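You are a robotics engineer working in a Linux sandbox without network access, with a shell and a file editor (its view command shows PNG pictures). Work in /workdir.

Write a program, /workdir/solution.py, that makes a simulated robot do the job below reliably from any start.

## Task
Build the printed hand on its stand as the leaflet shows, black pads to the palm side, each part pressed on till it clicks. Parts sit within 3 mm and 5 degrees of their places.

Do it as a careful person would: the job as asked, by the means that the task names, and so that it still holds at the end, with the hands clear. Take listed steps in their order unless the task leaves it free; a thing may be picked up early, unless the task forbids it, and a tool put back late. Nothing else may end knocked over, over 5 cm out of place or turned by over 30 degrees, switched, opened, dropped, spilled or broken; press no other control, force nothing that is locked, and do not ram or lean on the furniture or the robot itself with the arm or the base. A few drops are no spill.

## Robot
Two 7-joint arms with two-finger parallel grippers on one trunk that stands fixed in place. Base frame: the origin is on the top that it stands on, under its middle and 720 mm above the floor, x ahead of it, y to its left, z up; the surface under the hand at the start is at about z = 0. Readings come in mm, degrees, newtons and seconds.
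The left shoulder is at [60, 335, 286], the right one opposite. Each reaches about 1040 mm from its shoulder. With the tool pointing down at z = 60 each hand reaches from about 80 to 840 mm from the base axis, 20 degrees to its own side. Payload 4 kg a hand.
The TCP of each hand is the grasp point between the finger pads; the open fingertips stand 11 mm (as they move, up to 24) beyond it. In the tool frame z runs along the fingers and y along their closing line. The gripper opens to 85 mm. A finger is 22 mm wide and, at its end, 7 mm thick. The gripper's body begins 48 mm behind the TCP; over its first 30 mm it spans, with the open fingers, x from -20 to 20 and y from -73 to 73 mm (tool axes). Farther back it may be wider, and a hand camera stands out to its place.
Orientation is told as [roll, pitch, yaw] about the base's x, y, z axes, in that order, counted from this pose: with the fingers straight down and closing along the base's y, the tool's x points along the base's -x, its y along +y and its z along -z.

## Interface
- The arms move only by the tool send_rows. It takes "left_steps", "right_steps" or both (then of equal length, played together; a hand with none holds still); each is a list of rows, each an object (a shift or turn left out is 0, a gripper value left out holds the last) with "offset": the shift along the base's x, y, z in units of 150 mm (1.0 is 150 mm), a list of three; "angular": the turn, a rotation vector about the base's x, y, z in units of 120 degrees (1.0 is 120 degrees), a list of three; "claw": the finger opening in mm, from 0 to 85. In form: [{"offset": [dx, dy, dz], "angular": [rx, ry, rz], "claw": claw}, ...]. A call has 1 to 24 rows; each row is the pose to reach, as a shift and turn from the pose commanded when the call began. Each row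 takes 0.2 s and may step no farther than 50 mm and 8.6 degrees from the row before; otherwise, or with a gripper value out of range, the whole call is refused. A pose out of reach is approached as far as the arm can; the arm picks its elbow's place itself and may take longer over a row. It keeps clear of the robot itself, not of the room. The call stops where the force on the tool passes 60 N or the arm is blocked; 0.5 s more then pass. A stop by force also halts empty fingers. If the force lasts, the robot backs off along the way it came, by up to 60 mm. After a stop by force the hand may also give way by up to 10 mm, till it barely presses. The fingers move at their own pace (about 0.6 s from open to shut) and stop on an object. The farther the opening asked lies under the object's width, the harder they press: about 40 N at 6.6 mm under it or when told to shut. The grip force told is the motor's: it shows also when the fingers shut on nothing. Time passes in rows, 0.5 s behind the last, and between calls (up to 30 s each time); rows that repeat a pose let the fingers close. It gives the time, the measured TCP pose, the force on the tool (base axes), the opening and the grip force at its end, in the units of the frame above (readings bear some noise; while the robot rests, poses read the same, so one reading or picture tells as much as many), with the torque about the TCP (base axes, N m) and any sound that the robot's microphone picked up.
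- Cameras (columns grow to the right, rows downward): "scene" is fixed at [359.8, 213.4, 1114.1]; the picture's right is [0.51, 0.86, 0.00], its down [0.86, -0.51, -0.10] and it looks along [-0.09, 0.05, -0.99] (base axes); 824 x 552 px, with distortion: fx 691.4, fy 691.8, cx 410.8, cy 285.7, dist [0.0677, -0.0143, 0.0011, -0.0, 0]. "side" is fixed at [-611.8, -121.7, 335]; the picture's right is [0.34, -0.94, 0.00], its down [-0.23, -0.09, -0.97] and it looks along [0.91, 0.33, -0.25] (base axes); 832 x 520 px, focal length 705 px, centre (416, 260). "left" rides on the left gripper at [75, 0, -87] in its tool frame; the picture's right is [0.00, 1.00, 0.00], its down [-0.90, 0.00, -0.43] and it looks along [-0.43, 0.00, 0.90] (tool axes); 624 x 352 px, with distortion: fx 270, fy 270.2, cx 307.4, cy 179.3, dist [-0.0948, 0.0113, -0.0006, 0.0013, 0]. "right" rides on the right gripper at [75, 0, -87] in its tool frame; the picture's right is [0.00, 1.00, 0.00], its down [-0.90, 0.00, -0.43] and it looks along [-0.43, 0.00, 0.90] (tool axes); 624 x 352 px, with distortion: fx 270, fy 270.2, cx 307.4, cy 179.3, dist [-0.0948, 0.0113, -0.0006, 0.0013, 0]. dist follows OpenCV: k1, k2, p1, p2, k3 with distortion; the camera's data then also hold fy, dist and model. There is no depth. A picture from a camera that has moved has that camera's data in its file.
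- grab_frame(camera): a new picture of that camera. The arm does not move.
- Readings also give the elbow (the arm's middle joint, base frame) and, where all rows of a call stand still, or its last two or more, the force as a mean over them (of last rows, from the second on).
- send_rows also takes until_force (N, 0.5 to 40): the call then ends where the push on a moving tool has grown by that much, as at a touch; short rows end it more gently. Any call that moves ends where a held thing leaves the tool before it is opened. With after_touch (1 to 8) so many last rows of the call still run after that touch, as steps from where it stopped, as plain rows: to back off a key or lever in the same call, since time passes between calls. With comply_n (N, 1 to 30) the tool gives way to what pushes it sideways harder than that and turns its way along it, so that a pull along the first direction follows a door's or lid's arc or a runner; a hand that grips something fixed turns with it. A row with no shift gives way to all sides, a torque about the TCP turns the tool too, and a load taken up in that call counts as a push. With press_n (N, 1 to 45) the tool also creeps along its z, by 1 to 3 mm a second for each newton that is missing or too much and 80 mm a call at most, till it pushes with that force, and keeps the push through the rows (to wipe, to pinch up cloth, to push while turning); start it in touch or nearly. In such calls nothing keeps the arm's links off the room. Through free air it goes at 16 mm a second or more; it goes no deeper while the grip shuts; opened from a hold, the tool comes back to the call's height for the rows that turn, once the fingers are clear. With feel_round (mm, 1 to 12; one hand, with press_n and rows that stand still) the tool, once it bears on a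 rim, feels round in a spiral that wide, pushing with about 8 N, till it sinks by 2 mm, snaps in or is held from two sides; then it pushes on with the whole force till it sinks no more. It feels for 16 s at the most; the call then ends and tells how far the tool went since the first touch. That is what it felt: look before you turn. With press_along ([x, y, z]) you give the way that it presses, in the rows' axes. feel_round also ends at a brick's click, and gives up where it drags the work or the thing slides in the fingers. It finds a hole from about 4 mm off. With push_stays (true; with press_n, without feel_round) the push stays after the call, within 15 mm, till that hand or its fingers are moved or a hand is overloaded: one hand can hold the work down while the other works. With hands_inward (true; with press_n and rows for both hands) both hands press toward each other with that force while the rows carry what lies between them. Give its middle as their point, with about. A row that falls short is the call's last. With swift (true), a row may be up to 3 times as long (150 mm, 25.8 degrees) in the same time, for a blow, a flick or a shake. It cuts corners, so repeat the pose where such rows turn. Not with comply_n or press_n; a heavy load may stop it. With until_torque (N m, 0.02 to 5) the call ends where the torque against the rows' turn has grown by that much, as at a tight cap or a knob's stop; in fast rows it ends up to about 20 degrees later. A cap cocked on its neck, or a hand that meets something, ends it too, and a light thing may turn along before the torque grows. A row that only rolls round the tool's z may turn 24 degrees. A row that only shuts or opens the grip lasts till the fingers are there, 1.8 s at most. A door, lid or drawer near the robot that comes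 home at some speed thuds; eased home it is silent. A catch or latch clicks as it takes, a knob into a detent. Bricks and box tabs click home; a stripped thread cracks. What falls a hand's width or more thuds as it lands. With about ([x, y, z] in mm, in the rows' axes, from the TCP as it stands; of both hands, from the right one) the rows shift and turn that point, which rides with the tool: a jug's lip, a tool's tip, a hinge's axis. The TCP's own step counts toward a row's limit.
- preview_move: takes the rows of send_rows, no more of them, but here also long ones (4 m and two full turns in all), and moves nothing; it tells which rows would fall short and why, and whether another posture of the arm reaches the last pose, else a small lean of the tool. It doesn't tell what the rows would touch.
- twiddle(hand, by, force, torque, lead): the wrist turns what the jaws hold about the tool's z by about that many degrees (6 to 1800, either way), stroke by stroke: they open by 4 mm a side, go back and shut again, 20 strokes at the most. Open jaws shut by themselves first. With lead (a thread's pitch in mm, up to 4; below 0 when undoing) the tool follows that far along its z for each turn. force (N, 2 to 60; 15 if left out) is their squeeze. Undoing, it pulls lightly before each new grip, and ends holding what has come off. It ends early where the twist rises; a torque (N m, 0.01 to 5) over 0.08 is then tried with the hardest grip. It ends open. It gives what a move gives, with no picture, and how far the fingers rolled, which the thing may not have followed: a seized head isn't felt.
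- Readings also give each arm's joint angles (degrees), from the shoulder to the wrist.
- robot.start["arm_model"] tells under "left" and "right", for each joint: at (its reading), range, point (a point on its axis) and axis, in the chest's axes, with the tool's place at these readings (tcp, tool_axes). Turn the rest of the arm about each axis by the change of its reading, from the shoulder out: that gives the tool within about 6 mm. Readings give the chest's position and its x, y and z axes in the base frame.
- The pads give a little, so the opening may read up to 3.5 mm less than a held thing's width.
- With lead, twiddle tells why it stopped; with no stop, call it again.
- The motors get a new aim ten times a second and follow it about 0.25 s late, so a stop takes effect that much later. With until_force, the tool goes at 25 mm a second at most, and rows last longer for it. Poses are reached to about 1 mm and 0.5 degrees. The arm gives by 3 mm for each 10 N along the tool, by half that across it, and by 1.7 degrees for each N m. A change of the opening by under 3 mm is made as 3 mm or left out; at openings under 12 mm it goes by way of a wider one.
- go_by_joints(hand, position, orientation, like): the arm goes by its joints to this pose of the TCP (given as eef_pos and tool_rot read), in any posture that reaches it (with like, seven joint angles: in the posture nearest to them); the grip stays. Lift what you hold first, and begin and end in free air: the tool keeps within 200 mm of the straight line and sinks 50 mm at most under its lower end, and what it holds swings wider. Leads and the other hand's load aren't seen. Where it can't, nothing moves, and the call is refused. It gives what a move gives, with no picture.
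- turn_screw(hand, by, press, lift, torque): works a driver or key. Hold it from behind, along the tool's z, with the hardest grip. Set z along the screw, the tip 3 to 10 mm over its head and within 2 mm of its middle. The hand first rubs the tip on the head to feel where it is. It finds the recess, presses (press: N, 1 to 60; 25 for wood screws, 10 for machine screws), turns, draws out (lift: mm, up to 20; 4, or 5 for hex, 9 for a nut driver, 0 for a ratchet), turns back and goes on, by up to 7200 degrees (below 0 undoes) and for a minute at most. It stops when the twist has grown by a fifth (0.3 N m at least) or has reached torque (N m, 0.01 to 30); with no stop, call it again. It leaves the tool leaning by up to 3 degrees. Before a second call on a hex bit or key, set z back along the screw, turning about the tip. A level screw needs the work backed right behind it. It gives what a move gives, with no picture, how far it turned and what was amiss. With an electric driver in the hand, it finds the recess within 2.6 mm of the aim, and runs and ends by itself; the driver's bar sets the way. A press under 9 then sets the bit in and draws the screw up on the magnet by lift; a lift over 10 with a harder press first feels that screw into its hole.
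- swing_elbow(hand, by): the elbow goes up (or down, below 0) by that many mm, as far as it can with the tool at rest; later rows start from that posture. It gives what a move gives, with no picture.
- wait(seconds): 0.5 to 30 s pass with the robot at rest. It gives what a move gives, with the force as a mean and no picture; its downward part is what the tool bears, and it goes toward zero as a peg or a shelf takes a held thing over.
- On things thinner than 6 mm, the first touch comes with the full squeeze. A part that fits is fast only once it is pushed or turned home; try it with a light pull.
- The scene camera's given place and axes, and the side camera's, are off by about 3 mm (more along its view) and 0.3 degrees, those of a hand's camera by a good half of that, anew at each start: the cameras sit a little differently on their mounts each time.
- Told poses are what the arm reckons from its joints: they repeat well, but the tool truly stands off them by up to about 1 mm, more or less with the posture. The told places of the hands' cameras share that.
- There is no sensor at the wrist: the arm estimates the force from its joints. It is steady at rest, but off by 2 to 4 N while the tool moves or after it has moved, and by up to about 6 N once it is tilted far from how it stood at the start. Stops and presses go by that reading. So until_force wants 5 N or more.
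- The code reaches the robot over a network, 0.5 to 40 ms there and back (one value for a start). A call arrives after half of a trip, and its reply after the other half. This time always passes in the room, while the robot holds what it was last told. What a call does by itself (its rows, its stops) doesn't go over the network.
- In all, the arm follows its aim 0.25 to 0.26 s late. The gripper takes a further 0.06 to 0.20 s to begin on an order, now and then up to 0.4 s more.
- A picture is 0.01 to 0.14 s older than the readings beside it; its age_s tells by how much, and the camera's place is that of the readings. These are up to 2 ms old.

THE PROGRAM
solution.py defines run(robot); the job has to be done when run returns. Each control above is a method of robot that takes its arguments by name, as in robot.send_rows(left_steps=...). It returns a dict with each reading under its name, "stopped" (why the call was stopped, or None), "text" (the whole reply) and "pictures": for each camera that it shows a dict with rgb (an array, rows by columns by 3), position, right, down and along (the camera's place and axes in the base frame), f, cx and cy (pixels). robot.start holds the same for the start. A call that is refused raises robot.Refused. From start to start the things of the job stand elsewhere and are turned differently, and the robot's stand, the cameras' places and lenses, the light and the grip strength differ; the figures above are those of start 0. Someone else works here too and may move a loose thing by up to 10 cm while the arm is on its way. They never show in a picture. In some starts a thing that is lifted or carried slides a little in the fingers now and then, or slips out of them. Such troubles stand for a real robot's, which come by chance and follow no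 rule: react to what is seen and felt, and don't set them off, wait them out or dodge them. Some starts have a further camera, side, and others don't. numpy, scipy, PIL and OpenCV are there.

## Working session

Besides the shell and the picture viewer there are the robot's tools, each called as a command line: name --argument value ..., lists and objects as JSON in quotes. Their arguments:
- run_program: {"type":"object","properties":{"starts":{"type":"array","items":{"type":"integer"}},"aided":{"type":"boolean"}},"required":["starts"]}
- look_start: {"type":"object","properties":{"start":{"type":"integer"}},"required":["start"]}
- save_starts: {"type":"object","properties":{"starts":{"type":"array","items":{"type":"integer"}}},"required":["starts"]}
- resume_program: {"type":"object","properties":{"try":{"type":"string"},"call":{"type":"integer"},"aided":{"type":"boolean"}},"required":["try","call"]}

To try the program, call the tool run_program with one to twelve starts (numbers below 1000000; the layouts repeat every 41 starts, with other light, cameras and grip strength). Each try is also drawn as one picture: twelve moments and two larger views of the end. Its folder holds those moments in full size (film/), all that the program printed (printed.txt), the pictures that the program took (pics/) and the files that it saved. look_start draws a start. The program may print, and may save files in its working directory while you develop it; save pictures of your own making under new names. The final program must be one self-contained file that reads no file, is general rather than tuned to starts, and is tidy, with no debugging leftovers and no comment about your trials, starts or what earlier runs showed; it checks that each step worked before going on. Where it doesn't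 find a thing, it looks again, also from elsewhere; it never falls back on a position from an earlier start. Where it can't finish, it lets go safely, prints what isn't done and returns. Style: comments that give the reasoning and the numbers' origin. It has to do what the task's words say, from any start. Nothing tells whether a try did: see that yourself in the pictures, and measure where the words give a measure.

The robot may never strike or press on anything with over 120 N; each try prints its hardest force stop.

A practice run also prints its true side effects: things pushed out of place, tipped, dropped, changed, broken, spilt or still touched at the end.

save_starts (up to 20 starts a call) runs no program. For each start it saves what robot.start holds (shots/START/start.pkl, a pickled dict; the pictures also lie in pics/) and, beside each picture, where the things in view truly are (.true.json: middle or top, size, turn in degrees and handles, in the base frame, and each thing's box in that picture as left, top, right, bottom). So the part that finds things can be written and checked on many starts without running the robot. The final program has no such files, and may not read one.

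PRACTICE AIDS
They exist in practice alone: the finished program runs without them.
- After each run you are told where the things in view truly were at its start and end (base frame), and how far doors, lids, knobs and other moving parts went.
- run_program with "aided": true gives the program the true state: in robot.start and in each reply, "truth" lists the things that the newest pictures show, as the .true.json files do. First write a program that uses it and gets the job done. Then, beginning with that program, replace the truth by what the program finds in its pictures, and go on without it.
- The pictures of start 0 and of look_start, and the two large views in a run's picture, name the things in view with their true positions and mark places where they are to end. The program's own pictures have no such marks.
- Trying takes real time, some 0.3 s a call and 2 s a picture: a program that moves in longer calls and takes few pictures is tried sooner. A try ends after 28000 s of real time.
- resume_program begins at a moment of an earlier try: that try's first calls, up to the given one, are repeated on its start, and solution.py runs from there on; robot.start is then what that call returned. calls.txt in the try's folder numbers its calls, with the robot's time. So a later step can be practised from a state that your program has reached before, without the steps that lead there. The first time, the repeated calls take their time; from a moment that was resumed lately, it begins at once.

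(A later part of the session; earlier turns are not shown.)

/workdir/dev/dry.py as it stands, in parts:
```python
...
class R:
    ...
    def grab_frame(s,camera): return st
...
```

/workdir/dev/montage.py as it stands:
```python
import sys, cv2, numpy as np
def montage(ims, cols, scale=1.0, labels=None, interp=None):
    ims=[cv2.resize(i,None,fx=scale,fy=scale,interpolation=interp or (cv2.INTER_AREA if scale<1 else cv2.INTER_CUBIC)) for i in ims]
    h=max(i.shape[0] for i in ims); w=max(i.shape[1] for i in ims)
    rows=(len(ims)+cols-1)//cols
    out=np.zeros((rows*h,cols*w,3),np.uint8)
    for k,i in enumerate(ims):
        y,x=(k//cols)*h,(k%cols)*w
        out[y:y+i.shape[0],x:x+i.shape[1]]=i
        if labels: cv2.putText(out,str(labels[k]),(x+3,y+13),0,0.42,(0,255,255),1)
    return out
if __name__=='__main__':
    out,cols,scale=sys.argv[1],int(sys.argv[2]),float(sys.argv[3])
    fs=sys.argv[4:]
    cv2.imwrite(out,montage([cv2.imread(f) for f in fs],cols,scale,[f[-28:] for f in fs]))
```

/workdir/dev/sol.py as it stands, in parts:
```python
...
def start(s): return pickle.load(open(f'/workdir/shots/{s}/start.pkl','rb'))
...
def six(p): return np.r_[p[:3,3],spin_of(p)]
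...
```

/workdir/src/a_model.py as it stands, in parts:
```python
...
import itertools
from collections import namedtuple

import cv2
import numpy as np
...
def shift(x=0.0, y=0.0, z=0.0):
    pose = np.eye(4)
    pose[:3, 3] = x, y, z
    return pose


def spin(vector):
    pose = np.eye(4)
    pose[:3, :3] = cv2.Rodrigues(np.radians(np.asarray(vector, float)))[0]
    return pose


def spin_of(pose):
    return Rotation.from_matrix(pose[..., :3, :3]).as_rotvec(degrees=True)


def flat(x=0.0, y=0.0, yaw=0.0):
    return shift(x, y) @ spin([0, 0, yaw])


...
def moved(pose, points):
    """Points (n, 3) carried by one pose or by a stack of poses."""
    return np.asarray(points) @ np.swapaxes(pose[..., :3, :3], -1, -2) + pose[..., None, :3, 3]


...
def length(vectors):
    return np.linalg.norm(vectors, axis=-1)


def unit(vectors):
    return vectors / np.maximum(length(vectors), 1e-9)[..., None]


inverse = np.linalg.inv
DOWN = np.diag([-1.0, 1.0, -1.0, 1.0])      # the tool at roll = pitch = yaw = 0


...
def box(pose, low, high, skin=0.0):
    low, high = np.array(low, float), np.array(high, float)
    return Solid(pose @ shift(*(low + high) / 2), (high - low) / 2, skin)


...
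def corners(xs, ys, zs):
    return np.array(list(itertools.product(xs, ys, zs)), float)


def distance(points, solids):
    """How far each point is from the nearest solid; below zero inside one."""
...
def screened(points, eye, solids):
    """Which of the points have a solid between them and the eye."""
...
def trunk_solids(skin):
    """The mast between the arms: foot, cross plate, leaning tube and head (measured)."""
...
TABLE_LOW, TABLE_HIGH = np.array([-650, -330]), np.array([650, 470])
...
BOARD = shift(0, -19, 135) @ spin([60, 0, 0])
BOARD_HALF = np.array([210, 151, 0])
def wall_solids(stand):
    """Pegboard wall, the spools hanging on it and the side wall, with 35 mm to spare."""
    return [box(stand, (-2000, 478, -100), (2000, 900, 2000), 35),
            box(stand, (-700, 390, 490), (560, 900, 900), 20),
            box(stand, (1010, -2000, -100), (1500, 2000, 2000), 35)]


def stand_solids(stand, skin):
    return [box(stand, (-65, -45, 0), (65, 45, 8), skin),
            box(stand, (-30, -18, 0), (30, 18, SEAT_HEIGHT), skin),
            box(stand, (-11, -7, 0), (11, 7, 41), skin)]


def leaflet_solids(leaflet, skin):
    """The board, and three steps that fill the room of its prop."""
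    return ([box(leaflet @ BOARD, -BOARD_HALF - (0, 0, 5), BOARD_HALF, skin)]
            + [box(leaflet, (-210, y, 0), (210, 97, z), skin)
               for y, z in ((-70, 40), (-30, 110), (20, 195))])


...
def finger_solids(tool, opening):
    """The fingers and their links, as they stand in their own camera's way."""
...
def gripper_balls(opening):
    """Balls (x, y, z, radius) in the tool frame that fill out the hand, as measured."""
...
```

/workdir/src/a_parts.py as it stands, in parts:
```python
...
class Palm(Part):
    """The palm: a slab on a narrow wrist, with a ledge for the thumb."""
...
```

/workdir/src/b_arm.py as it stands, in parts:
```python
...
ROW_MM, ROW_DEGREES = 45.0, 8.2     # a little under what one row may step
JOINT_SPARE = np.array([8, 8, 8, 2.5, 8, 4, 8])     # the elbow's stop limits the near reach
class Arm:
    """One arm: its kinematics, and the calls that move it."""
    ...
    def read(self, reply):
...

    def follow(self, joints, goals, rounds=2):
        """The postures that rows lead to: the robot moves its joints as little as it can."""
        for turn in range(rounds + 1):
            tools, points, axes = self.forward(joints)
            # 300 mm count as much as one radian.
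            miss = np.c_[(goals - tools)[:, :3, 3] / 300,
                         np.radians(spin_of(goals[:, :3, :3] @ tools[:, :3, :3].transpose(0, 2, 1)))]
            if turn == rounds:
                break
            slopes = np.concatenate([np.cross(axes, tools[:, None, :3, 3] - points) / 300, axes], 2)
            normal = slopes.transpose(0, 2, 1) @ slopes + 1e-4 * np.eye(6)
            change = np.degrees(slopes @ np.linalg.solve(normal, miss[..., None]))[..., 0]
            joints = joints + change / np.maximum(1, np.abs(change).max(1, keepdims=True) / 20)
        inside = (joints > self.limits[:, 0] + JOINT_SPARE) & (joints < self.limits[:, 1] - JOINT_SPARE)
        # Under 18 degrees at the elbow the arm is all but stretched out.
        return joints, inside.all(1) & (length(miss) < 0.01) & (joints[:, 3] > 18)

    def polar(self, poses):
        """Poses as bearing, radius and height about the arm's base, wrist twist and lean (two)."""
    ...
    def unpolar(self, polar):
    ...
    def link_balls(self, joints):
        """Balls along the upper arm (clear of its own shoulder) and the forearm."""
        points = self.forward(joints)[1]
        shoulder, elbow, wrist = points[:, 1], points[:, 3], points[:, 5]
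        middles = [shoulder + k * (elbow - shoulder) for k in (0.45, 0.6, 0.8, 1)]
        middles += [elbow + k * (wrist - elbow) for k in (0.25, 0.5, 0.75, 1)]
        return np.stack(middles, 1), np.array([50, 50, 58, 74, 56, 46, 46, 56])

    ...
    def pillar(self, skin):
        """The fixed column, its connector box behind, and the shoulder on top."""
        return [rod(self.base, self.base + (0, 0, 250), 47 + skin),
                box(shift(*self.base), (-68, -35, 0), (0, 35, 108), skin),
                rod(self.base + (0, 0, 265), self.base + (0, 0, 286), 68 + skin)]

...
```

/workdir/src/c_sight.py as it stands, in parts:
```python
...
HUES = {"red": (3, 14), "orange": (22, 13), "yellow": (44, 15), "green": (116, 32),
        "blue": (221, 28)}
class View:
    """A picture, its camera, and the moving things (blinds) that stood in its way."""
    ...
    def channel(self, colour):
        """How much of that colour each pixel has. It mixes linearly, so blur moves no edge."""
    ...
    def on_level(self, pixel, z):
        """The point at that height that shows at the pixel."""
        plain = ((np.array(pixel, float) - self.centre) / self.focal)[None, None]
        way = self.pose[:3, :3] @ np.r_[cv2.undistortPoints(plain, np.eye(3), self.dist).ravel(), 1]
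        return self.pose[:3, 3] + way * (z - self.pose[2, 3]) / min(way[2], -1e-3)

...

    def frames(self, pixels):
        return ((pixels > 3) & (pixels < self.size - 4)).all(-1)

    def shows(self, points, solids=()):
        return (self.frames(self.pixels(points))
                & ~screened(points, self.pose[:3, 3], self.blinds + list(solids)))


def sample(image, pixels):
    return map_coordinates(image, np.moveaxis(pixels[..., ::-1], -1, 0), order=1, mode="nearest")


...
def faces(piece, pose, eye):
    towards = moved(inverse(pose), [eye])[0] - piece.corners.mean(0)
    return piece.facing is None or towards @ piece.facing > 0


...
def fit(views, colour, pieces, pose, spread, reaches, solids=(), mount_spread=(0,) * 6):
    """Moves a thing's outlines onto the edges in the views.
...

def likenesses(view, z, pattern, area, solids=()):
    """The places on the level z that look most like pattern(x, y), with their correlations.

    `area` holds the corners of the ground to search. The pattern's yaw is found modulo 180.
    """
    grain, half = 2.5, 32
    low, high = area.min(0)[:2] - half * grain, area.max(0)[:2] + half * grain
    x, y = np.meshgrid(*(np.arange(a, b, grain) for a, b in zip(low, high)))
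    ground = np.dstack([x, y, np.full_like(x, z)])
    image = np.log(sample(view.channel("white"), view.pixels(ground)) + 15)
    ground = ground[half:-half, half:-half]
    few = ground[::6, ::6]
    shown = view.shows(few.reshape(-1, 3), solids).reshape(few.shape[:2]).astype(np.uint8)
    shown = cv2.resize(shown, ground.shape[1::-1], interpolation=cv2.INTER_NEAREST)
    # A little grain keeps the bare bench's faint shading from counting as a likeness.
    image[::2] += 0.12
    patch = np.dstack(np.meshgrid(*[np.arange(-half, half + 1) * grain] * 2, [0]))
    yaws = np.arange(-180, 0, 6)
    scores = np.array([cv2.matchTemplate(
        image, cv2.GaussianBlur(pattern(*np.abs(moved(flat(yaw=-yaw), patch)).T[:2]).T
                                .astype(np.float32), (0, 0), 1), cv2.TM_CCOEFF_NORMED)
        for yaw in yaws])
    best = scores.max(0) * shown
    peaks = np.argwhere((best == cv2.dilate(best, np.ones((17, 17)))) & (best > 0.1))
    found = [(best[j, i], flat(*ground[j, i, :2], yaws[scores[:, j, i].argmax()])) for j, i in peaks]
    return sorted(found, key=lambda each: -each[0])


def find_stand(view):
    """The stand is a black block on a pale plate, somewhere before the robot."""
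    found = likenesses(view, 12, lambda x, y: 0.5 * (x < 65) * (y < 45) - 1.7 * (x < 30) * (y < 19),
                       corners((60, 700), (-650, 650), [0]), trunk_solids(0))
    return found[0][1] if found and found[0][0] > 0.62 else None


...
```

View /workdir/v/m.png

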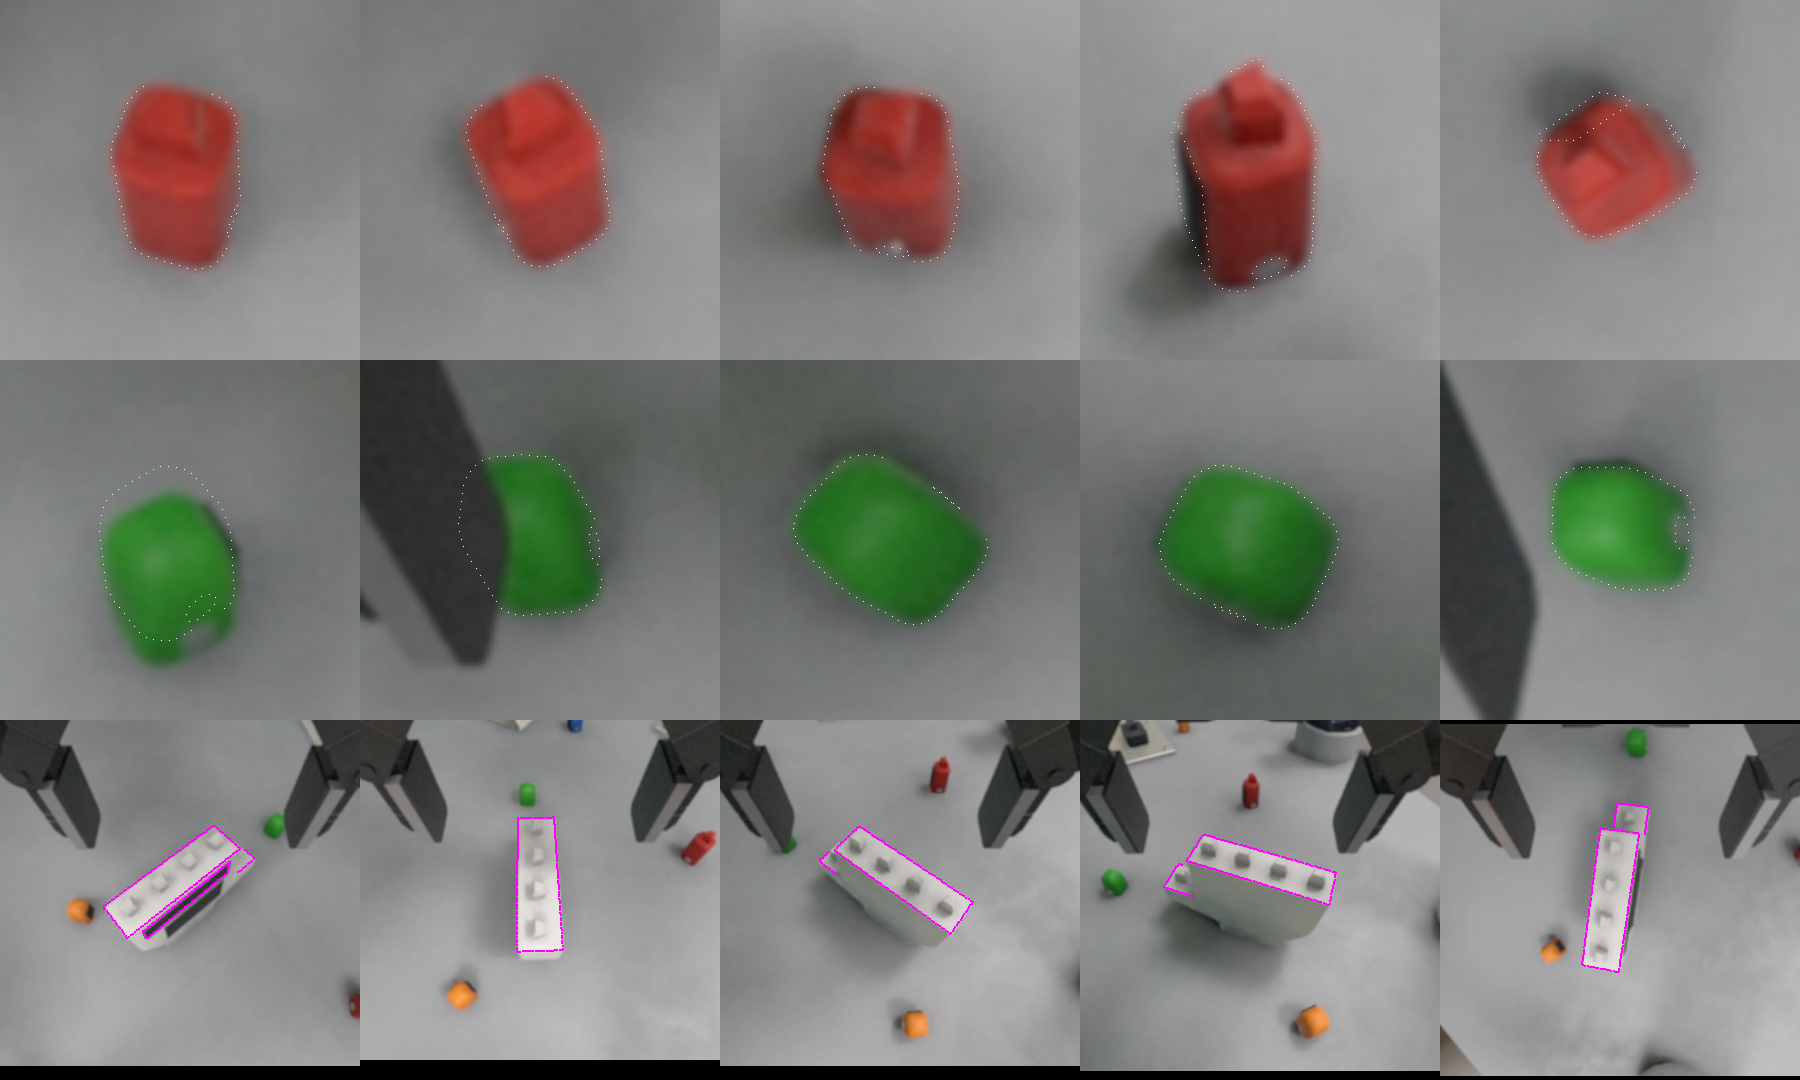

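```bash
cd /workdir && python - <<'E'
s=open('src/c_sight.py').read()
i=s.index('def find_stand')
s=s[:i]+'''def on_ground(pose, mm, degrees):
    """The spread of a thing that can only slide and turn on the bench."""
    up = np.round(np.abs(pose[2, :3]))
    return np.r_[mm * (1 - up), degrees * up]


def find_stand(view):
    """The stand is a black block on a pale plate, somewhere before the robot."""
    for _, pose in likenesses(view, 12, corners((60, 700), (-650, 650), [0]),
                              lambda x, y: 0.5 * (x < 65) * (y < 45) - 1.7 * (x < 30) * (y < 19))[:4]:
        best = fit([view], "white", STAND, pose, on_ground(pose, 6, 4), (5, 3, 2))
        if best.found > max(40, 1.5 * best.missed):
            return best.pose
    return None


def find_leaflet(views, stand, solids):
    """The leaflet is a white board behind the stand: brighter inside its rim than outside."""
    tries = stand @ np.array([flat(*place) for place in itertools.product(
        range(-220, 221, 11), range(160, 361, 9), range(-27, 28, 3))])
    border = np.array([side for k in np.linspace(-0.9, 0.9, 9)
                       for side in ((k, -1, 0), (k, 1, 0), (-1, k, 0), (1, k, 0))])
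    scores = 0
    for view in views:
        inner, outer = (view.pixels(moved(tries @ BOARD, border * BOARD_HALF + mm * np.trunc(border)))
                        for mm in (-7, 7))
        image = np.log(view.channel("white") + 15)
        step = np.clip(sample(image, inner) - sample(image, outer) - 0.08, -0.1, 0.2)
        scores = scores + (step * view.frames(inner) * view.frames(outer)).sum(1)
    pieces = [Piece(moved(BOARD, corners((-1, 1), (-1, 1), [0]) * BOARD_HALF), 1)]
    return fit(views, "white", pieces, tries[scores.argmax()], (15, 15, 0, 0, 0, 4), (8, 5, 4), solids)


# A patch of one colour: its middle, its area, and a cut-out round it (1 on it, 0 off it).
Blob = namedtuple("Blob", "view pixel area origin share")


def blobs(view, colour):
    amount = view.channel(colour)
    # The parts' saturation is 0.6 to 0.95; that of floor and walls stays under 0.4.
    mask = (amount > 20) & (amount > 0.42 * view.rgb.max(2))
    count, labels, stats, _ = cv2.connectedComponentsWithStats(mask.astype(np.uint8))
    # Measured against the colour close by, a shaded face counts as fully as a lit one.
    share = np.clip(amount / (0.7 * np.maximum(cv2.dilate(amount, np.ones((7, 7))), 30)), 0, 1)
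    for label in range(1, count):
        left, top, width, height, area = stats[label]
        if area >= 25:
            x, y = max(left - 30, 0), max(top - 30, 0)
            window = np.s_[y:top + height + 30, x:left + width + 30]
            own = (labels[window] == label).astype(np.uint8)
            sums = cv2.moments(cv2.convexHull(cv2.findNonZero(own)))
            middle = np.array([sums["m10"], sums["m01"]]) / max(sums["m00"], 1) + (x, y)
            yield Blob(view, middle, area, np.array([x, y]),
                       share[window] * cv2.dilate(own, np.ones((7, 7))))


def misfit(blob, pieces, pose):
    """In how many pixels a blob differs from how a part would look at that pose."""
    drawn = np.zeros(np.array(blob.share.shape) * 2, np.uint8)
    for piece in pieces:
        if faces(piece, pose, blob.view.pose[:3, 3]):
            pixels = (blob.view.pixels(moved(pose, piece.corners)) - blob.origin) * 2 + 0.5
            outline = cv2.convexHull(np.round(np.clip(pixels, -999, 999) * 16).astype(np.int32))
            cv2.fillConvexPoly(drawn, outline, 255 * (piece.sign > 0), shift=4)
    drawn = cv2.GaussianBlur(cv2.resize(drawn, blob.share.shape[::-1]), (0, 0), 1.4)
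    return float(((np.minimum(drawn / np.float32(0.75 * 255), 1) - blob.share) ** 2).sum())


Guess = namedtuple("Guess", "cost part pose")


def guess_part(colour, parts, seen, lying):
    """Which of the parts the blobs may show, and at which pose: the best guess first."""
    def cost(pieces, pose):
        return sum(misfit(blob, pieces, pose) for blob in seen)

    rough = []
    for part, quarter in itertools.product(parts, range(4 if lying else 1)):
        middle = np.mean([blob.view.on_level(blob.pixel, HALF if lying else part.middle[2])
                          for blob in seen], 0)
        poses = [shift(*middle) @ flat(yaw=90 * quarter + yaw) @ spin([90 * lying, 0, 0])
                 @ shift(*-part.middle) for yaw in range(0, 90, 15)]
        bare = [piece for piece in part.pieces if piece.sign > 0]
        rough.append(min((Guess(cost(bare, pose), part, pose) for pose in poses), key=BY_COST))
    guesses = []
    for (_, part, pose), quarter in itertools.product(sorted(rough, key=BY_COST)[:2 + lying], range(4)):
        pose = pose @ flat(yaw=90 * quarter)
        pose = fit([blob.view for blob in seen], colour, part.pieces, pose,
                   on_ground(pose, 3, 10), (5, 3, 2)).pose
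        guesses.append(Guess(cost(part.pieces, pose), part, pose))
    return sorted(guesses, key=BY_COST)


def guess_palm(views, pose, solids):
    """The palm fitted either way round; the cost is the outline missed less the outline found."""
    fits = [fit(views, "white", PALM.pieces, pose @ flat(yaw=yaw), on_ground(pose, 6, 5),
                (9, 5, 3, 2), solids) for yaw in (0, 180)]
    return sorted((Guess(2 * (each.missed - each.found), PALM, each.pose) for each in fits), key=BY_COST)


def find_palm(view, area, solids):
    """The palm's top is a bright bar with darker ground on all sides."""
    for _, pose in likenesses(view, Palm.TOP, area, solids=solids, pattern=lambda x, y:
                              (x < 47) * (y < 13) - 0.45 * (x < 58) * (y < 24))[:5]:
        best = fit([view], "white", PALM.pieces[:1], pose, on_ground(pose, 4, 4), (4, 3, 2), solids)
        # Its rim is 240 mm long and is tried every other pixel, in 160 places at the most.
        if best.found > 0.72 * min(160, 120 * view.scale(pose[:3, 3] + (0, 0, Palm.TOP))):
            return best.pose
    return None
'''
s=s.replace("def likenesses(view, z, pattern, area, solids=()):","def likenesses(view, z, area, pattern, solids=()):")
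open('src/c_sight.py','w').write(s)
s=open('src/a_model.py').read()
s=s.replace("from collections import namedtuple\n","from collections import namedtuple\nfrom operator import attrgetter\n").replace("inverse = np.linalg.inv\n","inverse = np.linalg.inv\nBY_COST = attrgetter(\"cost\")\n")
open('src/a_model.py','w').write(s)
E
cat > src/d_bench.py <<'E'
# ---------------------------------------------------------------------- bench

class Thing:
    """A loose part on the bench, as far as it is known."""

    def __init__(self, colour, pose, part=None):
        self.colour, self.pose, self.part = colour, pose, part
        self.sure = False       # whether its kind, place and pad side are settled
        self.seen = []          # its blobs in the hand cameras' pictures
        self.eyes = []          # where it has been looked at from

    def middle(self):
        return moved(self.pose, [self.part.middle if self.part else (0, 0, 18)])[0]

    def standing(self):
        return self.pose[2, 2] > 0.9

    def solids(self, skin):
        if self.sure:
            return self.part.solids(self.pose, skin)
        if self.part is PALM:
            return [box(self.pose, (-75, -13, 0), (75, 13, PALM.height), 3 * skin)]
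        if self.part:
            return self.part.solids(self.pose, 3 * skin)
        return [box(self.pose, (-9, -9, 0), (9, 9, 46), 5 * skin)]

    def extent(self):
        if self.part is PALM:
            return moved(self.pose, corners((-47, 0, 47), (-13, 13), [Palm.TOP]))
        return moved(self.pose, corners((-9, 9), (-9, 9), (2, 18, self.part.height if self.part else 42)))

    def identify(self, parts, solids):
        """Weighs all that has been seen of it. Tells whether it looks like a part at all."""
        if self.part is PALM:
            guesses = guess_palm([blob.view for blob in self.seen], self.pose, solids)
            limit = -100 * len(self.seen)
        else:
            limit = 0.2 * sum(blob.area for blob in self.seen)
            guesses = guess_part(self.colour, parts, self.seen, False)
            if guesses[0].cost > limit / 3 or len(self.seen) == 1:
                guesses = sorted(guesses + guess_part(self.colour, parts, self.seen, True), key=BY_COST)
        best = guesses[0]
        if best.cost > limit:
            # The older pictures may be from before it was moved.
            self.seen = self.seen[1:]
            return bool(self.seen) and self.identify(parts, solids)
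        rival = min((guess.cost for guess in guesses if guess.part is not best.part
                     or length(spin_of(guess.pose @ inverse(best.pose))) > 40), default=np.inf)
        self.part, self.pose = best.part, best.pose
        # A pad that is seen at all squarely covers some 150 pixels, a pin 30.
        self.sure = len(self.seen) > 1 and rival - best.cost > 50 + 0.2 * best.cost
        return True


class Bench:
    """What stands where, kept up to date from every picture."""

    def __init__(self, robot):
        self.robot = robot
        self.arms = [Arm(robot, side) for side in ("left", "right")]
        self.stand = self.leaflet = None
        self.things, self.built = [], []
        self.unseen = np.zeros((0, 3))      # where a missing part could still be

    def other(self, arm):
        return self.arms[arm is self.arms[0]]

    def find(self, part):
        return next((thing for thing in self.things if thing.sure and thing.part is part), None)

    def loose(self, colour):
        taken = self.built + [arm.held for arm in self.arms]
        return [part for part in PARTS if part.colour == colour and part not in taken]

    def solids(self, spare, skip=None, stand=None):
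        """All but the moving arms. With spare = 1 each is grown by how ill its place is known."""
        stand = self.stand if stand is None else stand
        solids = trunk_solids(6 * spare) + stand_solids(stand, spare)
        solids += leaflet_solids(self.leaflet, 9 * spare)
        for arm in self.arms:
            solids += arm.pillar(6 * spare)
        for part in self.built:
            solids += part.solids(stand @ part.seat, 0.5 * spare)
        for thing in self.things:
            solids += thing.solids(1.5 * spare) if thing is not skip else []
        return solids

    def grid(self, pitch, z, inset=0):
        return moved(self.stand, corners(*(np.arange(low + inset, high - inset, pitch)
                                           for low, high in zip(TABLE_LOW, TABLE_HIGH)), [z]))

    def picture(self, arm=None):
        """A new view from that arm's camera, or else from the fixed one."""
        name = arm.side if arm else "scene"
        blinds = [solid for each in self.arms if each is not arm for solid in each.solids(0)]
        if arm:
            blinds += finger_solids(arm.pose, arm.opening) + arm.solids(0)[:1]
        for each in self.arms:
            blinds += each.held.solids(each.pose @ each.hold, 8) if each.held else []
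        return View(self.robot.grab_frame(camera=name)["pictures"][name], blinds, arm)

    def look(self, arm=None):
        view = self.picture(arm)
        self.take_in(view)
        return view

    def take_in(self, view):
        self.take_in_palm(view)
        for colour in HUES:
            self.take_in_colour(view, colour)
        around = [view.shows(self.unseen + way, self.solids(0))
                  for way in corners((-15, 15), (-15, 15), [0])]
        self.unseen = self.unseen[~np.all(around, 0)]

    def take_in_palm(self, view):
        if not self.loose("white"):
            return
        thing = next((thing for thing in self.things if thing.part is PALM), None)
        if not thing:
            pose = find_palm(view, self.grid(100, 0, 40), self.solids(0))
            if pose is None:
                return
            thing = Thing("white", pose, PALM)
            self.things.append(thing)
        solids = self.solids(0, thing)
        if view.arm and not thing.sure and view.shows(thing.extent(), solids).all():
            thing.seen.append(Blob(view, *[None] * 4))
            thing.eyes.append(view.pose[:3, 3])
            if not thing.identify([PALM], solids):
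                self.things.remove(thing)

    def take_in_colour(self, view, colour):
        parts = self.loose(colour)
        found = list(blobs(view, colour))
        for thing in [thing for thing in self.things if thing.colour == colour]:
            if not parts or not self.follow_up(thing, view, found, parts):
                self.things.remove(thing)
        for blob in found if parts else []:
            spot = view.on_level(blob.pixel, 18)
            at = moved(inverse(self.stand), [spot])[0, :2]
            known = [solid for thing in self.things if thing.colour == colour
                     for solid in thing.solids(4 if thing.sure else 1)]
            known += leaflet_solids(self.leaflet, 4) + view.blinds
            known += [solid for part in self.built for solid in part.solids(self.stand @ part.seat, 8)]
            # The smallest part shows 300 square mm; a third of it may do.
            if ((TABLE_LOW < at).all() and (at < TABLE_HIGH).all()
                    and blob.area > 100 * view.scale(spot) ** 2 and view.shows([spot], known)[0]):
                self.things.append(Thing(colour, shift(*spot[:2])))
                self.follow_up(self.things[-1], view, [blob], parts)

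    def follow_up(self, thing, view, found, parts):
        """Checks a known thing against a new view; tells whether it may still be there."""
        if not view.shows(thing.extent(), self.solids(0, thing)).all():
            return True
        pixel, scale = view.pixels([thing.middle()])[0], view.scale(thing.middle())
        blob = min(found, key=lambda blob: length(blob.pixel - pixel), default=None)
        off = length(blob.pixel - pixel) / scale if blob else np.inf
        twins = [other for other in self.things if other.colour == thing.colour and other is not thing]
        behind = [solid for other in twins for solid in other.solids(2)]
        behind += [solid for part in self.built if part.colour == thing.colour
                   for solid in part.solids(self.stand @ part.seat, 3)]
        if screened(2 * thing.extent() - view.pose[:3, 3], view.pose[:3, 3], behind).any():
            return True     # it runs together with another of its colour
        if off > (14 if thing.sure else 28):
            return False
        if view.arm and not thing.sure:
            thing.seen = thing.seen[-3:] + [blob]
            thing.eyes.append(view.pose[:3, 3])
            if not thing.identify(parts, ()):
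                thing.part, thing.pose = None, shift(*view.on_level(blob.pixel, 18)[:2])
            for other in twins:
                if length(other.middle() - thing.middle()) < 14:
                    return False
                if thing.sure and other.sure and other.part is thing.part:
                    other.sure, other.seen = False, []      # there is only one of each
        return True
E
cat > src/e_plan.py <<'E'
# ------------------------------------------------------------------- planning

BACK_OFF = 55.0     # the hand comes and goes this far along its own axis: more than a link's height
WIDE = 85.0         # fingers wide open, out of their camera's way

Way = namedtuple("Way", "cost arm grip opening")


def backed_off(tool, mm=BACK_OFF):
    return tool @ shift(z=-mm)


def clear_of_bench(tool):
    """The tool raised, if need be, till the fingers' lowest corner is 3 mm over the bench."""
    lowest = moved(tool, corners((-11, 11), (-17, 17), [24]))[:, 2].min()
    return shift(z=max(0, 3 - lowest)) @ tool


class Planner:
    """Finds poses and routes that keep the arms, and what they hold, clear of everything."""

    def __init__(self, bench):
        self.bench = bench
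        self.rests = {}
        self.chance = np.random.default_rng(0)

    def obstacles(self, arm, skip=None, resting=True):
        """The other arm counts as at rest, since it goes there before this one works."""
        other = self.bench.other(arm)
        joints = self.rests[other][1] if resting else None
        return (self.bench.solids(1, skip, arm.stand) + wall_solids(self.bench.stand)
                + other.solids(20, joints))

    @staticmethod
    def hand_room(tools, opening, solids):
        balls = gripper_balls(opening)
        places = moved(tools, balls[:, :3])
        return (np.minimum(distance(places, solids), 4 * places[..., 2] - 3 * balls[:, 3])
                - balls[:, 3]).min(-1)

    @staticmethod
    def load_room(poses, part, solids):
        balls = part.balls()
        return (distance(moved(poses, balls[:, :3]), solids) - balls[:, 3]).min(-1)

    @staticmethod
    def link_room(arm, joints, solids):
        places, radii = arm.link_balls(joints)
        return (distance(places, solids) - radii).min(-1) - 8

    def room(self, arm, tools, opening, solids, back=0):
        """The least gap round arm and hand at each pose and on the way back from it."""
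        room = self.hand_room(tools, opening, solids)
        for mm in np.linspace(0, back, 5)[1:] if back else []:
            free = room > 0
            room[free] = np.minimum(room[free], self.hand_room(backed_off(tools[free], mm), opening, solids))
        for mm in {0, back}:
            free = room > 0
            if free.any():
                joints, good = arm.posture(backed_off(tools[free], mm))
                room[free] = np.where(good, np.minimum(room[free], self.link_room(arm, joints, solids)), -1)
        return room

    # Routes.

    def choose_rest(self, arm):
        """High up and drawn in, as far from the stand and the other arm as the walls allow."""
        outward = np.sign(arm.base[1])
        poses = arm.unpolar(np.array([(outward * bearing, radius, 340, 0, 0, 0) for radius in (240, 300)
                                      for bearing in range(-50, 111, 10)], float))
        solids = wall_solids(self.bench.stand) + trunk_solids(20)
        # It has to get there, so the first bearing that is blocked ends the choice.
        free = self.room(arm, poses, WIDE, solids).reshape(2, -1) > 25
        blocked = np.maximum.accumulate(~free & np.maximum.accumulate(free, 1), 1)
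        merit = outward * arm.polar(poses)[:, 0] + 0.1 * arm.polar(poses)[:, 1]
        pose = poses[np.argmax(merit + 1000 * (free & ~blocked).ravel())]
        self.rests[arm] = pose, arm.posture(pose[None])[0][0]

    def route(self, arm, goal, opening, solids):
        """Rows that lead up, round the arm's base and down to the goal, as low as is clear."""
        ends = np.array([arm.aim, goal])

        def room(poses):
            room = np.minimum(self.hand_room(poses, opening, solids),
                              self.hand_room(poses, arm.opening, solids))
            if arm.held:
                room = np.minimum(room, self.load_room(poses @ arm.hold, arm.held, solids))
            return room

        at_ends = np.minimum(room(ends), 6) - 3
        detours = itertools.product((0, 25, 60, 110, 170, 240, 320), (0, 100), (0, 100), (0, 90, -90))
        for rise, leave, enter, bulge in sorted(detours, key=lambda way: np.abs(way) @ (1, 1, 1, 1.5)):
            way = arm.polar(np.array([ends[0]] + [backed_off(ends[0], leave)] * 3
                                     + [backed_off(goal, enter)] * 3 + [goal]))
            way[2:6, 2] = way[:, 2].max() + rise
            way[3:5] += 0.2 * (way[[4, 3]] - way[3:5]) + (0, bulge, 0, 0, 0, 0)
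            poses = self.smooth(arm, way)
            # Away from its ends, a route keeps 20 mm more, since the arm lags behind its rows.
            away = length(poses[:, None, :3, 3] - ends[:, :3, 3])
            if (room(poses) < np.minimum((at_ends + 0.25 * away).min(1), 20)).any():
                continue
            rows, joints = poses[::-3][::-1], [arm.joints[None]]
            for row in rows:
                posture, good = arm.follow(joints[-1], row[None], spare=0.4)
                joints.append(posture)
                if not good[0] and len(joints) > 3:
                    break
            else:
                links = self.link_room(arm, np.vstack(joints), solids)
                if links.min() > min(links[0] - 3, 0):
                    return list(rows)
        return None

    @staticmethod
    def smooth(arm, way):
        """Poses a third of a row apart along the polar waypoints, rounded and eased."""
        fine = np.vstack([np.linspace(a, b, 20) for a, b in zip(way, way[1:])])
        poses = arm.unpolar(fine)
        rows = np.maximum(length(np.diff(poses[:, :3, 3], axis=0)) / ROW_MM,
                          length(spin_of(poses[1:] @ inverse(poses[:-1]))) / ROW_DEGREES)
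        run = np.r_[0, np.cumsum(rows + 1e-9)]
        at = np.arange(-1, run[-1] + 1.4, 1 / 3)
        even = np.transpose([np.interp(at, run, column) for column in fine.T])
        return arm.unpolar(uniform_filter1d(even, 5, axis=0, mode="nearest"))

    # Places to look from.

    def viewpoints(self, arm, targets, lowest):
        """Tool poses, drawn by chance, whose camera has one of the targets in its picture."""
        count, draw = 500, self.chance.uniform
        poses = np.tile(np.eye(4), (count, 1, 1))
        pitch = self.chance.choice([0, 0, 0, 15, 30, -15], count)
        poses[:, :3, :3] = Rotation.from_euler("ZY", np.c_[draw(-180, 180, count), -pitch],
                                               degrees=True).as_matrix() @ DOWN[:3, :3]
        cameras = poses @ arm.camera
        rays = np.c_[draw(-0.95, 0.95, count), draw(-0.45, 0.4, count), np.ones(count)]
        rays = (cameras[:, :3, :3] @ rays[..., None])[..., 0]
        targets = targets[self.chance.integers(len(targets), size=count)]
        drop = lowest + 220 * draw(0, 1, count) ** 2 + cameras[:, 2, 3] - targets[:, 2]
        poses[:, :3, 3] = targets + rays * (drop / rays[:, 2])[:, None] - cameras[:, :3, 3]
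        return poses[rays[:, 2] < -0.45]

    def best_views(self, lens, spots, worth, lowest, last_arm):
        """Arms and poses to look from, the best first.

        Each of `spots` is a set of points that must all show; worth(eyes) tells what it would
        bring to see each spot from each eye.
        """
        choices = []
        for arm in self.bench.arms:
            tools = self.viewpoints(arm, np.array([points.mean(0) for points, _ in spots]), lowest)
            cameras = tools @ arm.camera
            gains = worth(cameras[:, :3, 3])
            for k, (points, _) in enumerate(spots):
                hidden = screened(moved(inverse(tools), points).reshape(-1, 3), arm.camera[:3, 3],
                                  finger_solids(np.eye(4), WIDE - 6))
                gains[:, k] *= (lens[arm].frames(lens[arm].pixels(points, cameras), 14).all(1)
                                & ~hidden.reshape(len(tools), -1).any(1))
            effort = np.abs(arm.polar(tools) - arm.polar(arm.aim[None])) @ (5, 1, 1, 2, 3, 3)
            gains /= (1 + effort / 1500 + 0.7 * (arm is not last_arm))[:, None]
            best = np.argsort(-gains.sum(1))[:250]
            best = best[self.room(arm, tools[best], WIDE, self.obstacles(arm)) > 15][:40]
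            for i in best:
                gain = sum(gains[i, k] for k, (points, solids) in enumerate(spots)
                           if gains[i, k] and not screened(points, cameras[i, :3, 3], solids).any())
                if gain > 0:
                    choices.append((gain, arm, tools[i]))
        return [choice[1:] for choice in sorted(choices, key=lambda choice: -choice[0])]

    # Grips.

    def can_seat(self, arm, part, grip):
        if arm.stand is None or not grip.direct:
            return False
        tool = arm.stand @ part.seat @ grip.tool
        tools = np.array([shift(z=z) @ tool for z in np.linspace(0, part.hover, 4)])
        return (self.room(arm, tools, part.width + 12, self.obstacles(arm)) > 0).all()

    def ways_to_lift(self, thing):
        """Every arm, grip and opening that can take the thing where it is, the best first."""
        part, ways = thing.part, []
        tools = np.array([clear_of_bench(thing.pose @ grip.tool) for grip in part.grips])
        # The fingers must close level, and the hand come from above.
        usable = np.flatnonzero((np.abs(tools[:, 2, 1]) < 0.2) & (tools[:, 2, 2] < -0.45))
        for arm, gap in itertools.product(self.bench.arms, (17, 9)):
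            rooms = self.room(arm, tools[usable], part.width + gap, self.obstacles(arm, thing), BACK_OFF)
            for k, room in zip(usable[rooms > 0], rooms[rooms > 0]):
                grip = part.grips[k]._replace(tool=inverse(thing.pose) @ tools[k])
                cost = abs(grip.lean) + 6 * max(0, 8 - room) + 15 * (gap < 10)
                ways.append(Way(cost, arm, grip, part.width + gap))
        return sorted(ways, key=BY_COST)

    def direct_ways(self, thing, ways, last_arm):
        """Those of the ways that also serve to press the part on, with their travel counted in."""
        direct = []
        for way in ways:
            if thing.standing() and self.can_seat(way.arm, thing.part, way.grip):
                stops = way.arm.polar(np.array([way.arm.aim, thing.pose @ way.grip.tool,
                                                way.arm.stand @ thing.part.seat @ way.grip.tool]))
                effort = (np.abs(np.diff(stops[:, 3])).sum() / 20 + 12 * (way.arm is not last_arm)
                          + np.maximum(np.abs(stops[1:, 3]) - 140, 0).sum())
                direct.append(way._replace(cost=way.cost + effort))
        return sorted(direct, key=BY_COST)

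    def stopovers(self, thing, ways, keep_off=None):
        """Ways to lift the thing, each with a free spot to stand it on for a direct grip."""
        bench, part = self.bench, thing.part
        spots = bench.grid(35, 20, 70)
        free = distance(spots, bench.solids(1, thing))
        effort = length(spots - thing.middle()) + 0.5 * length(spots - bench.stand[:3, 3])
        effort += 6 * np.maximum(80 - free, 0)
        if keep_off is not None:
            effort += 10 * np.maximum(150 - length(spots - keep_off), 0)
        spots = spots[np.argsort(np.where(free > (85 if part is PALM else 35), effort, np.inf))]
        for batch in (spots[:25], spots[25:100:2], spots[100:300:4]):
            poses = np.array([flat(x, y, yaw) for x, y, _ in batch for yaw in range(0, 360, 30)])
            then = np.full(len(poses), -1.0)
            for arm, grip in itertools.product(bench.arms, part.grips):
                if grip.lean == 0 and self.can_seat(arm, part, grip):
                    # A spot must still serve when the part ends up a little off it.
                    inward = shift(*15 * unit(arm.base - batch.mean(0) * (1, 1, 0)))
                    then = np.maximum(then, np.minimum(*(
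                        self.room(arm, off @ poses @ grip.tool, part.width + 17,
                                  self.obstacles(arm, thing), BACK_OFF) for off in (np.eye(4), inward))))
            poses = poses[then > 5]
            for way in ways[:12] if len(poses) else []:
                tools = poses @ way.grip.tool
                rooms = self.room(way.arm, tools, way.opening, self.obstacles(way.arm, thing), BACK_OFF)
                change = way.arm.polar(tools) - way.arm.polar((thing.pose @ way.grip.tool)[None])
                costs = np.abs(change) @ (6, 1, 0, 2, 4, 4) + 20 * np.maximum(6 - rooms, 0)
                if rooms.max() > 0:
                    yield way, poses[np.where(rooms > 0, costs, np.inf).argmin()]
E
python - <<'E'
s=open('/workdir/src/c_sight.py').read()
s=s.replace('''    def frames(self, pixels):
        return ((pixels > 3) & (pixels < self.size - 4)).all(-1)''','''    def frames(self, pixels, border=3):
        return ((pixels > border) & (pixels < self.size - 1 - border)).all(-1)''')
open('/workdir/src/c_sight.py','w').write(s)
s=open('/workdir/src/b_arm.py').read()
s=s.replace("def follow(self, joints, goals, rounds=2):","def follow(self, joints, goals, rounds=2, spare=1.0):")
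s=s.replace("inside = (joints > self.limits[:, 0] + JOINT_SPARE) & (joints < self.limits[:, 1] - JOINT_SPARE)","inside = np.minimum(joints - self.limits[:, 0], self.limits[:, 1] - joints) > spare * JOINT_SPARE")
open('/workdir/src/b_arm.py','w').write(s)
E
python -c "
import sys; sys.path.insert(0,'dev')
from sol import *
st=start(0); print(st['arm_model']['left']['range']); R=type('R',(),dict(start=st))
for h in('left','right'):
    a=Arm(R,h); print(inverse(a.pose)@View(st['pictures'][h]).told); print(a.joints,a.polar(a.pose[None]),a.posture(a.pose[None]),six(inverse(a.unpolar(a.polar(a.pose[None]))[0])@a.pose))
"
```

```text
[[-175.0, 175.0], [-126.0, 126.0], [-175.0, 175.0], [2.0, 145.0], [-175.0, 175.0], [-117.0, 117.0], [-175.0, 175.0]]
[[  0.    -0.9   -0.43  75.1 ]
 [  1.     0.     0.    -0.1 ]
 [ -0.    -0.43   0.9  -86.5 ]
 [  0.     0.     0.     1.  ]]
[  -3.4   20.9   36.4   89.1  -12.7   74.2 -138.6] [[ 28.77 437.97 281.1  151.23   0.     0.  ]] (array([[ -28.92,   19.09,    0.03,   88.09,   -0.01,   72.81, -151.05]]), array([ True])) [ 0.  0. -0.  0.  0. -0.]
[[  0.    -0.9   -0.43  74.75]
 [  1.    -0.     0.    -1.01]
 [ -0.    -0.43   0.9  -87.37]
 [  0.     0.     0.     1.  ]]
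[ 47.1  25.3  -1.9  84.1   0.8  70.8 130.7] [[ 48.49 474.71 252.9  131.31   0.01   0.14]] (array([[ 48.45,  25.17,   0.18,  84.22,  -0.09,  70.75, 131.55]]), array([ True])) [-0.  0.  0.  0.  0. -0.]
```

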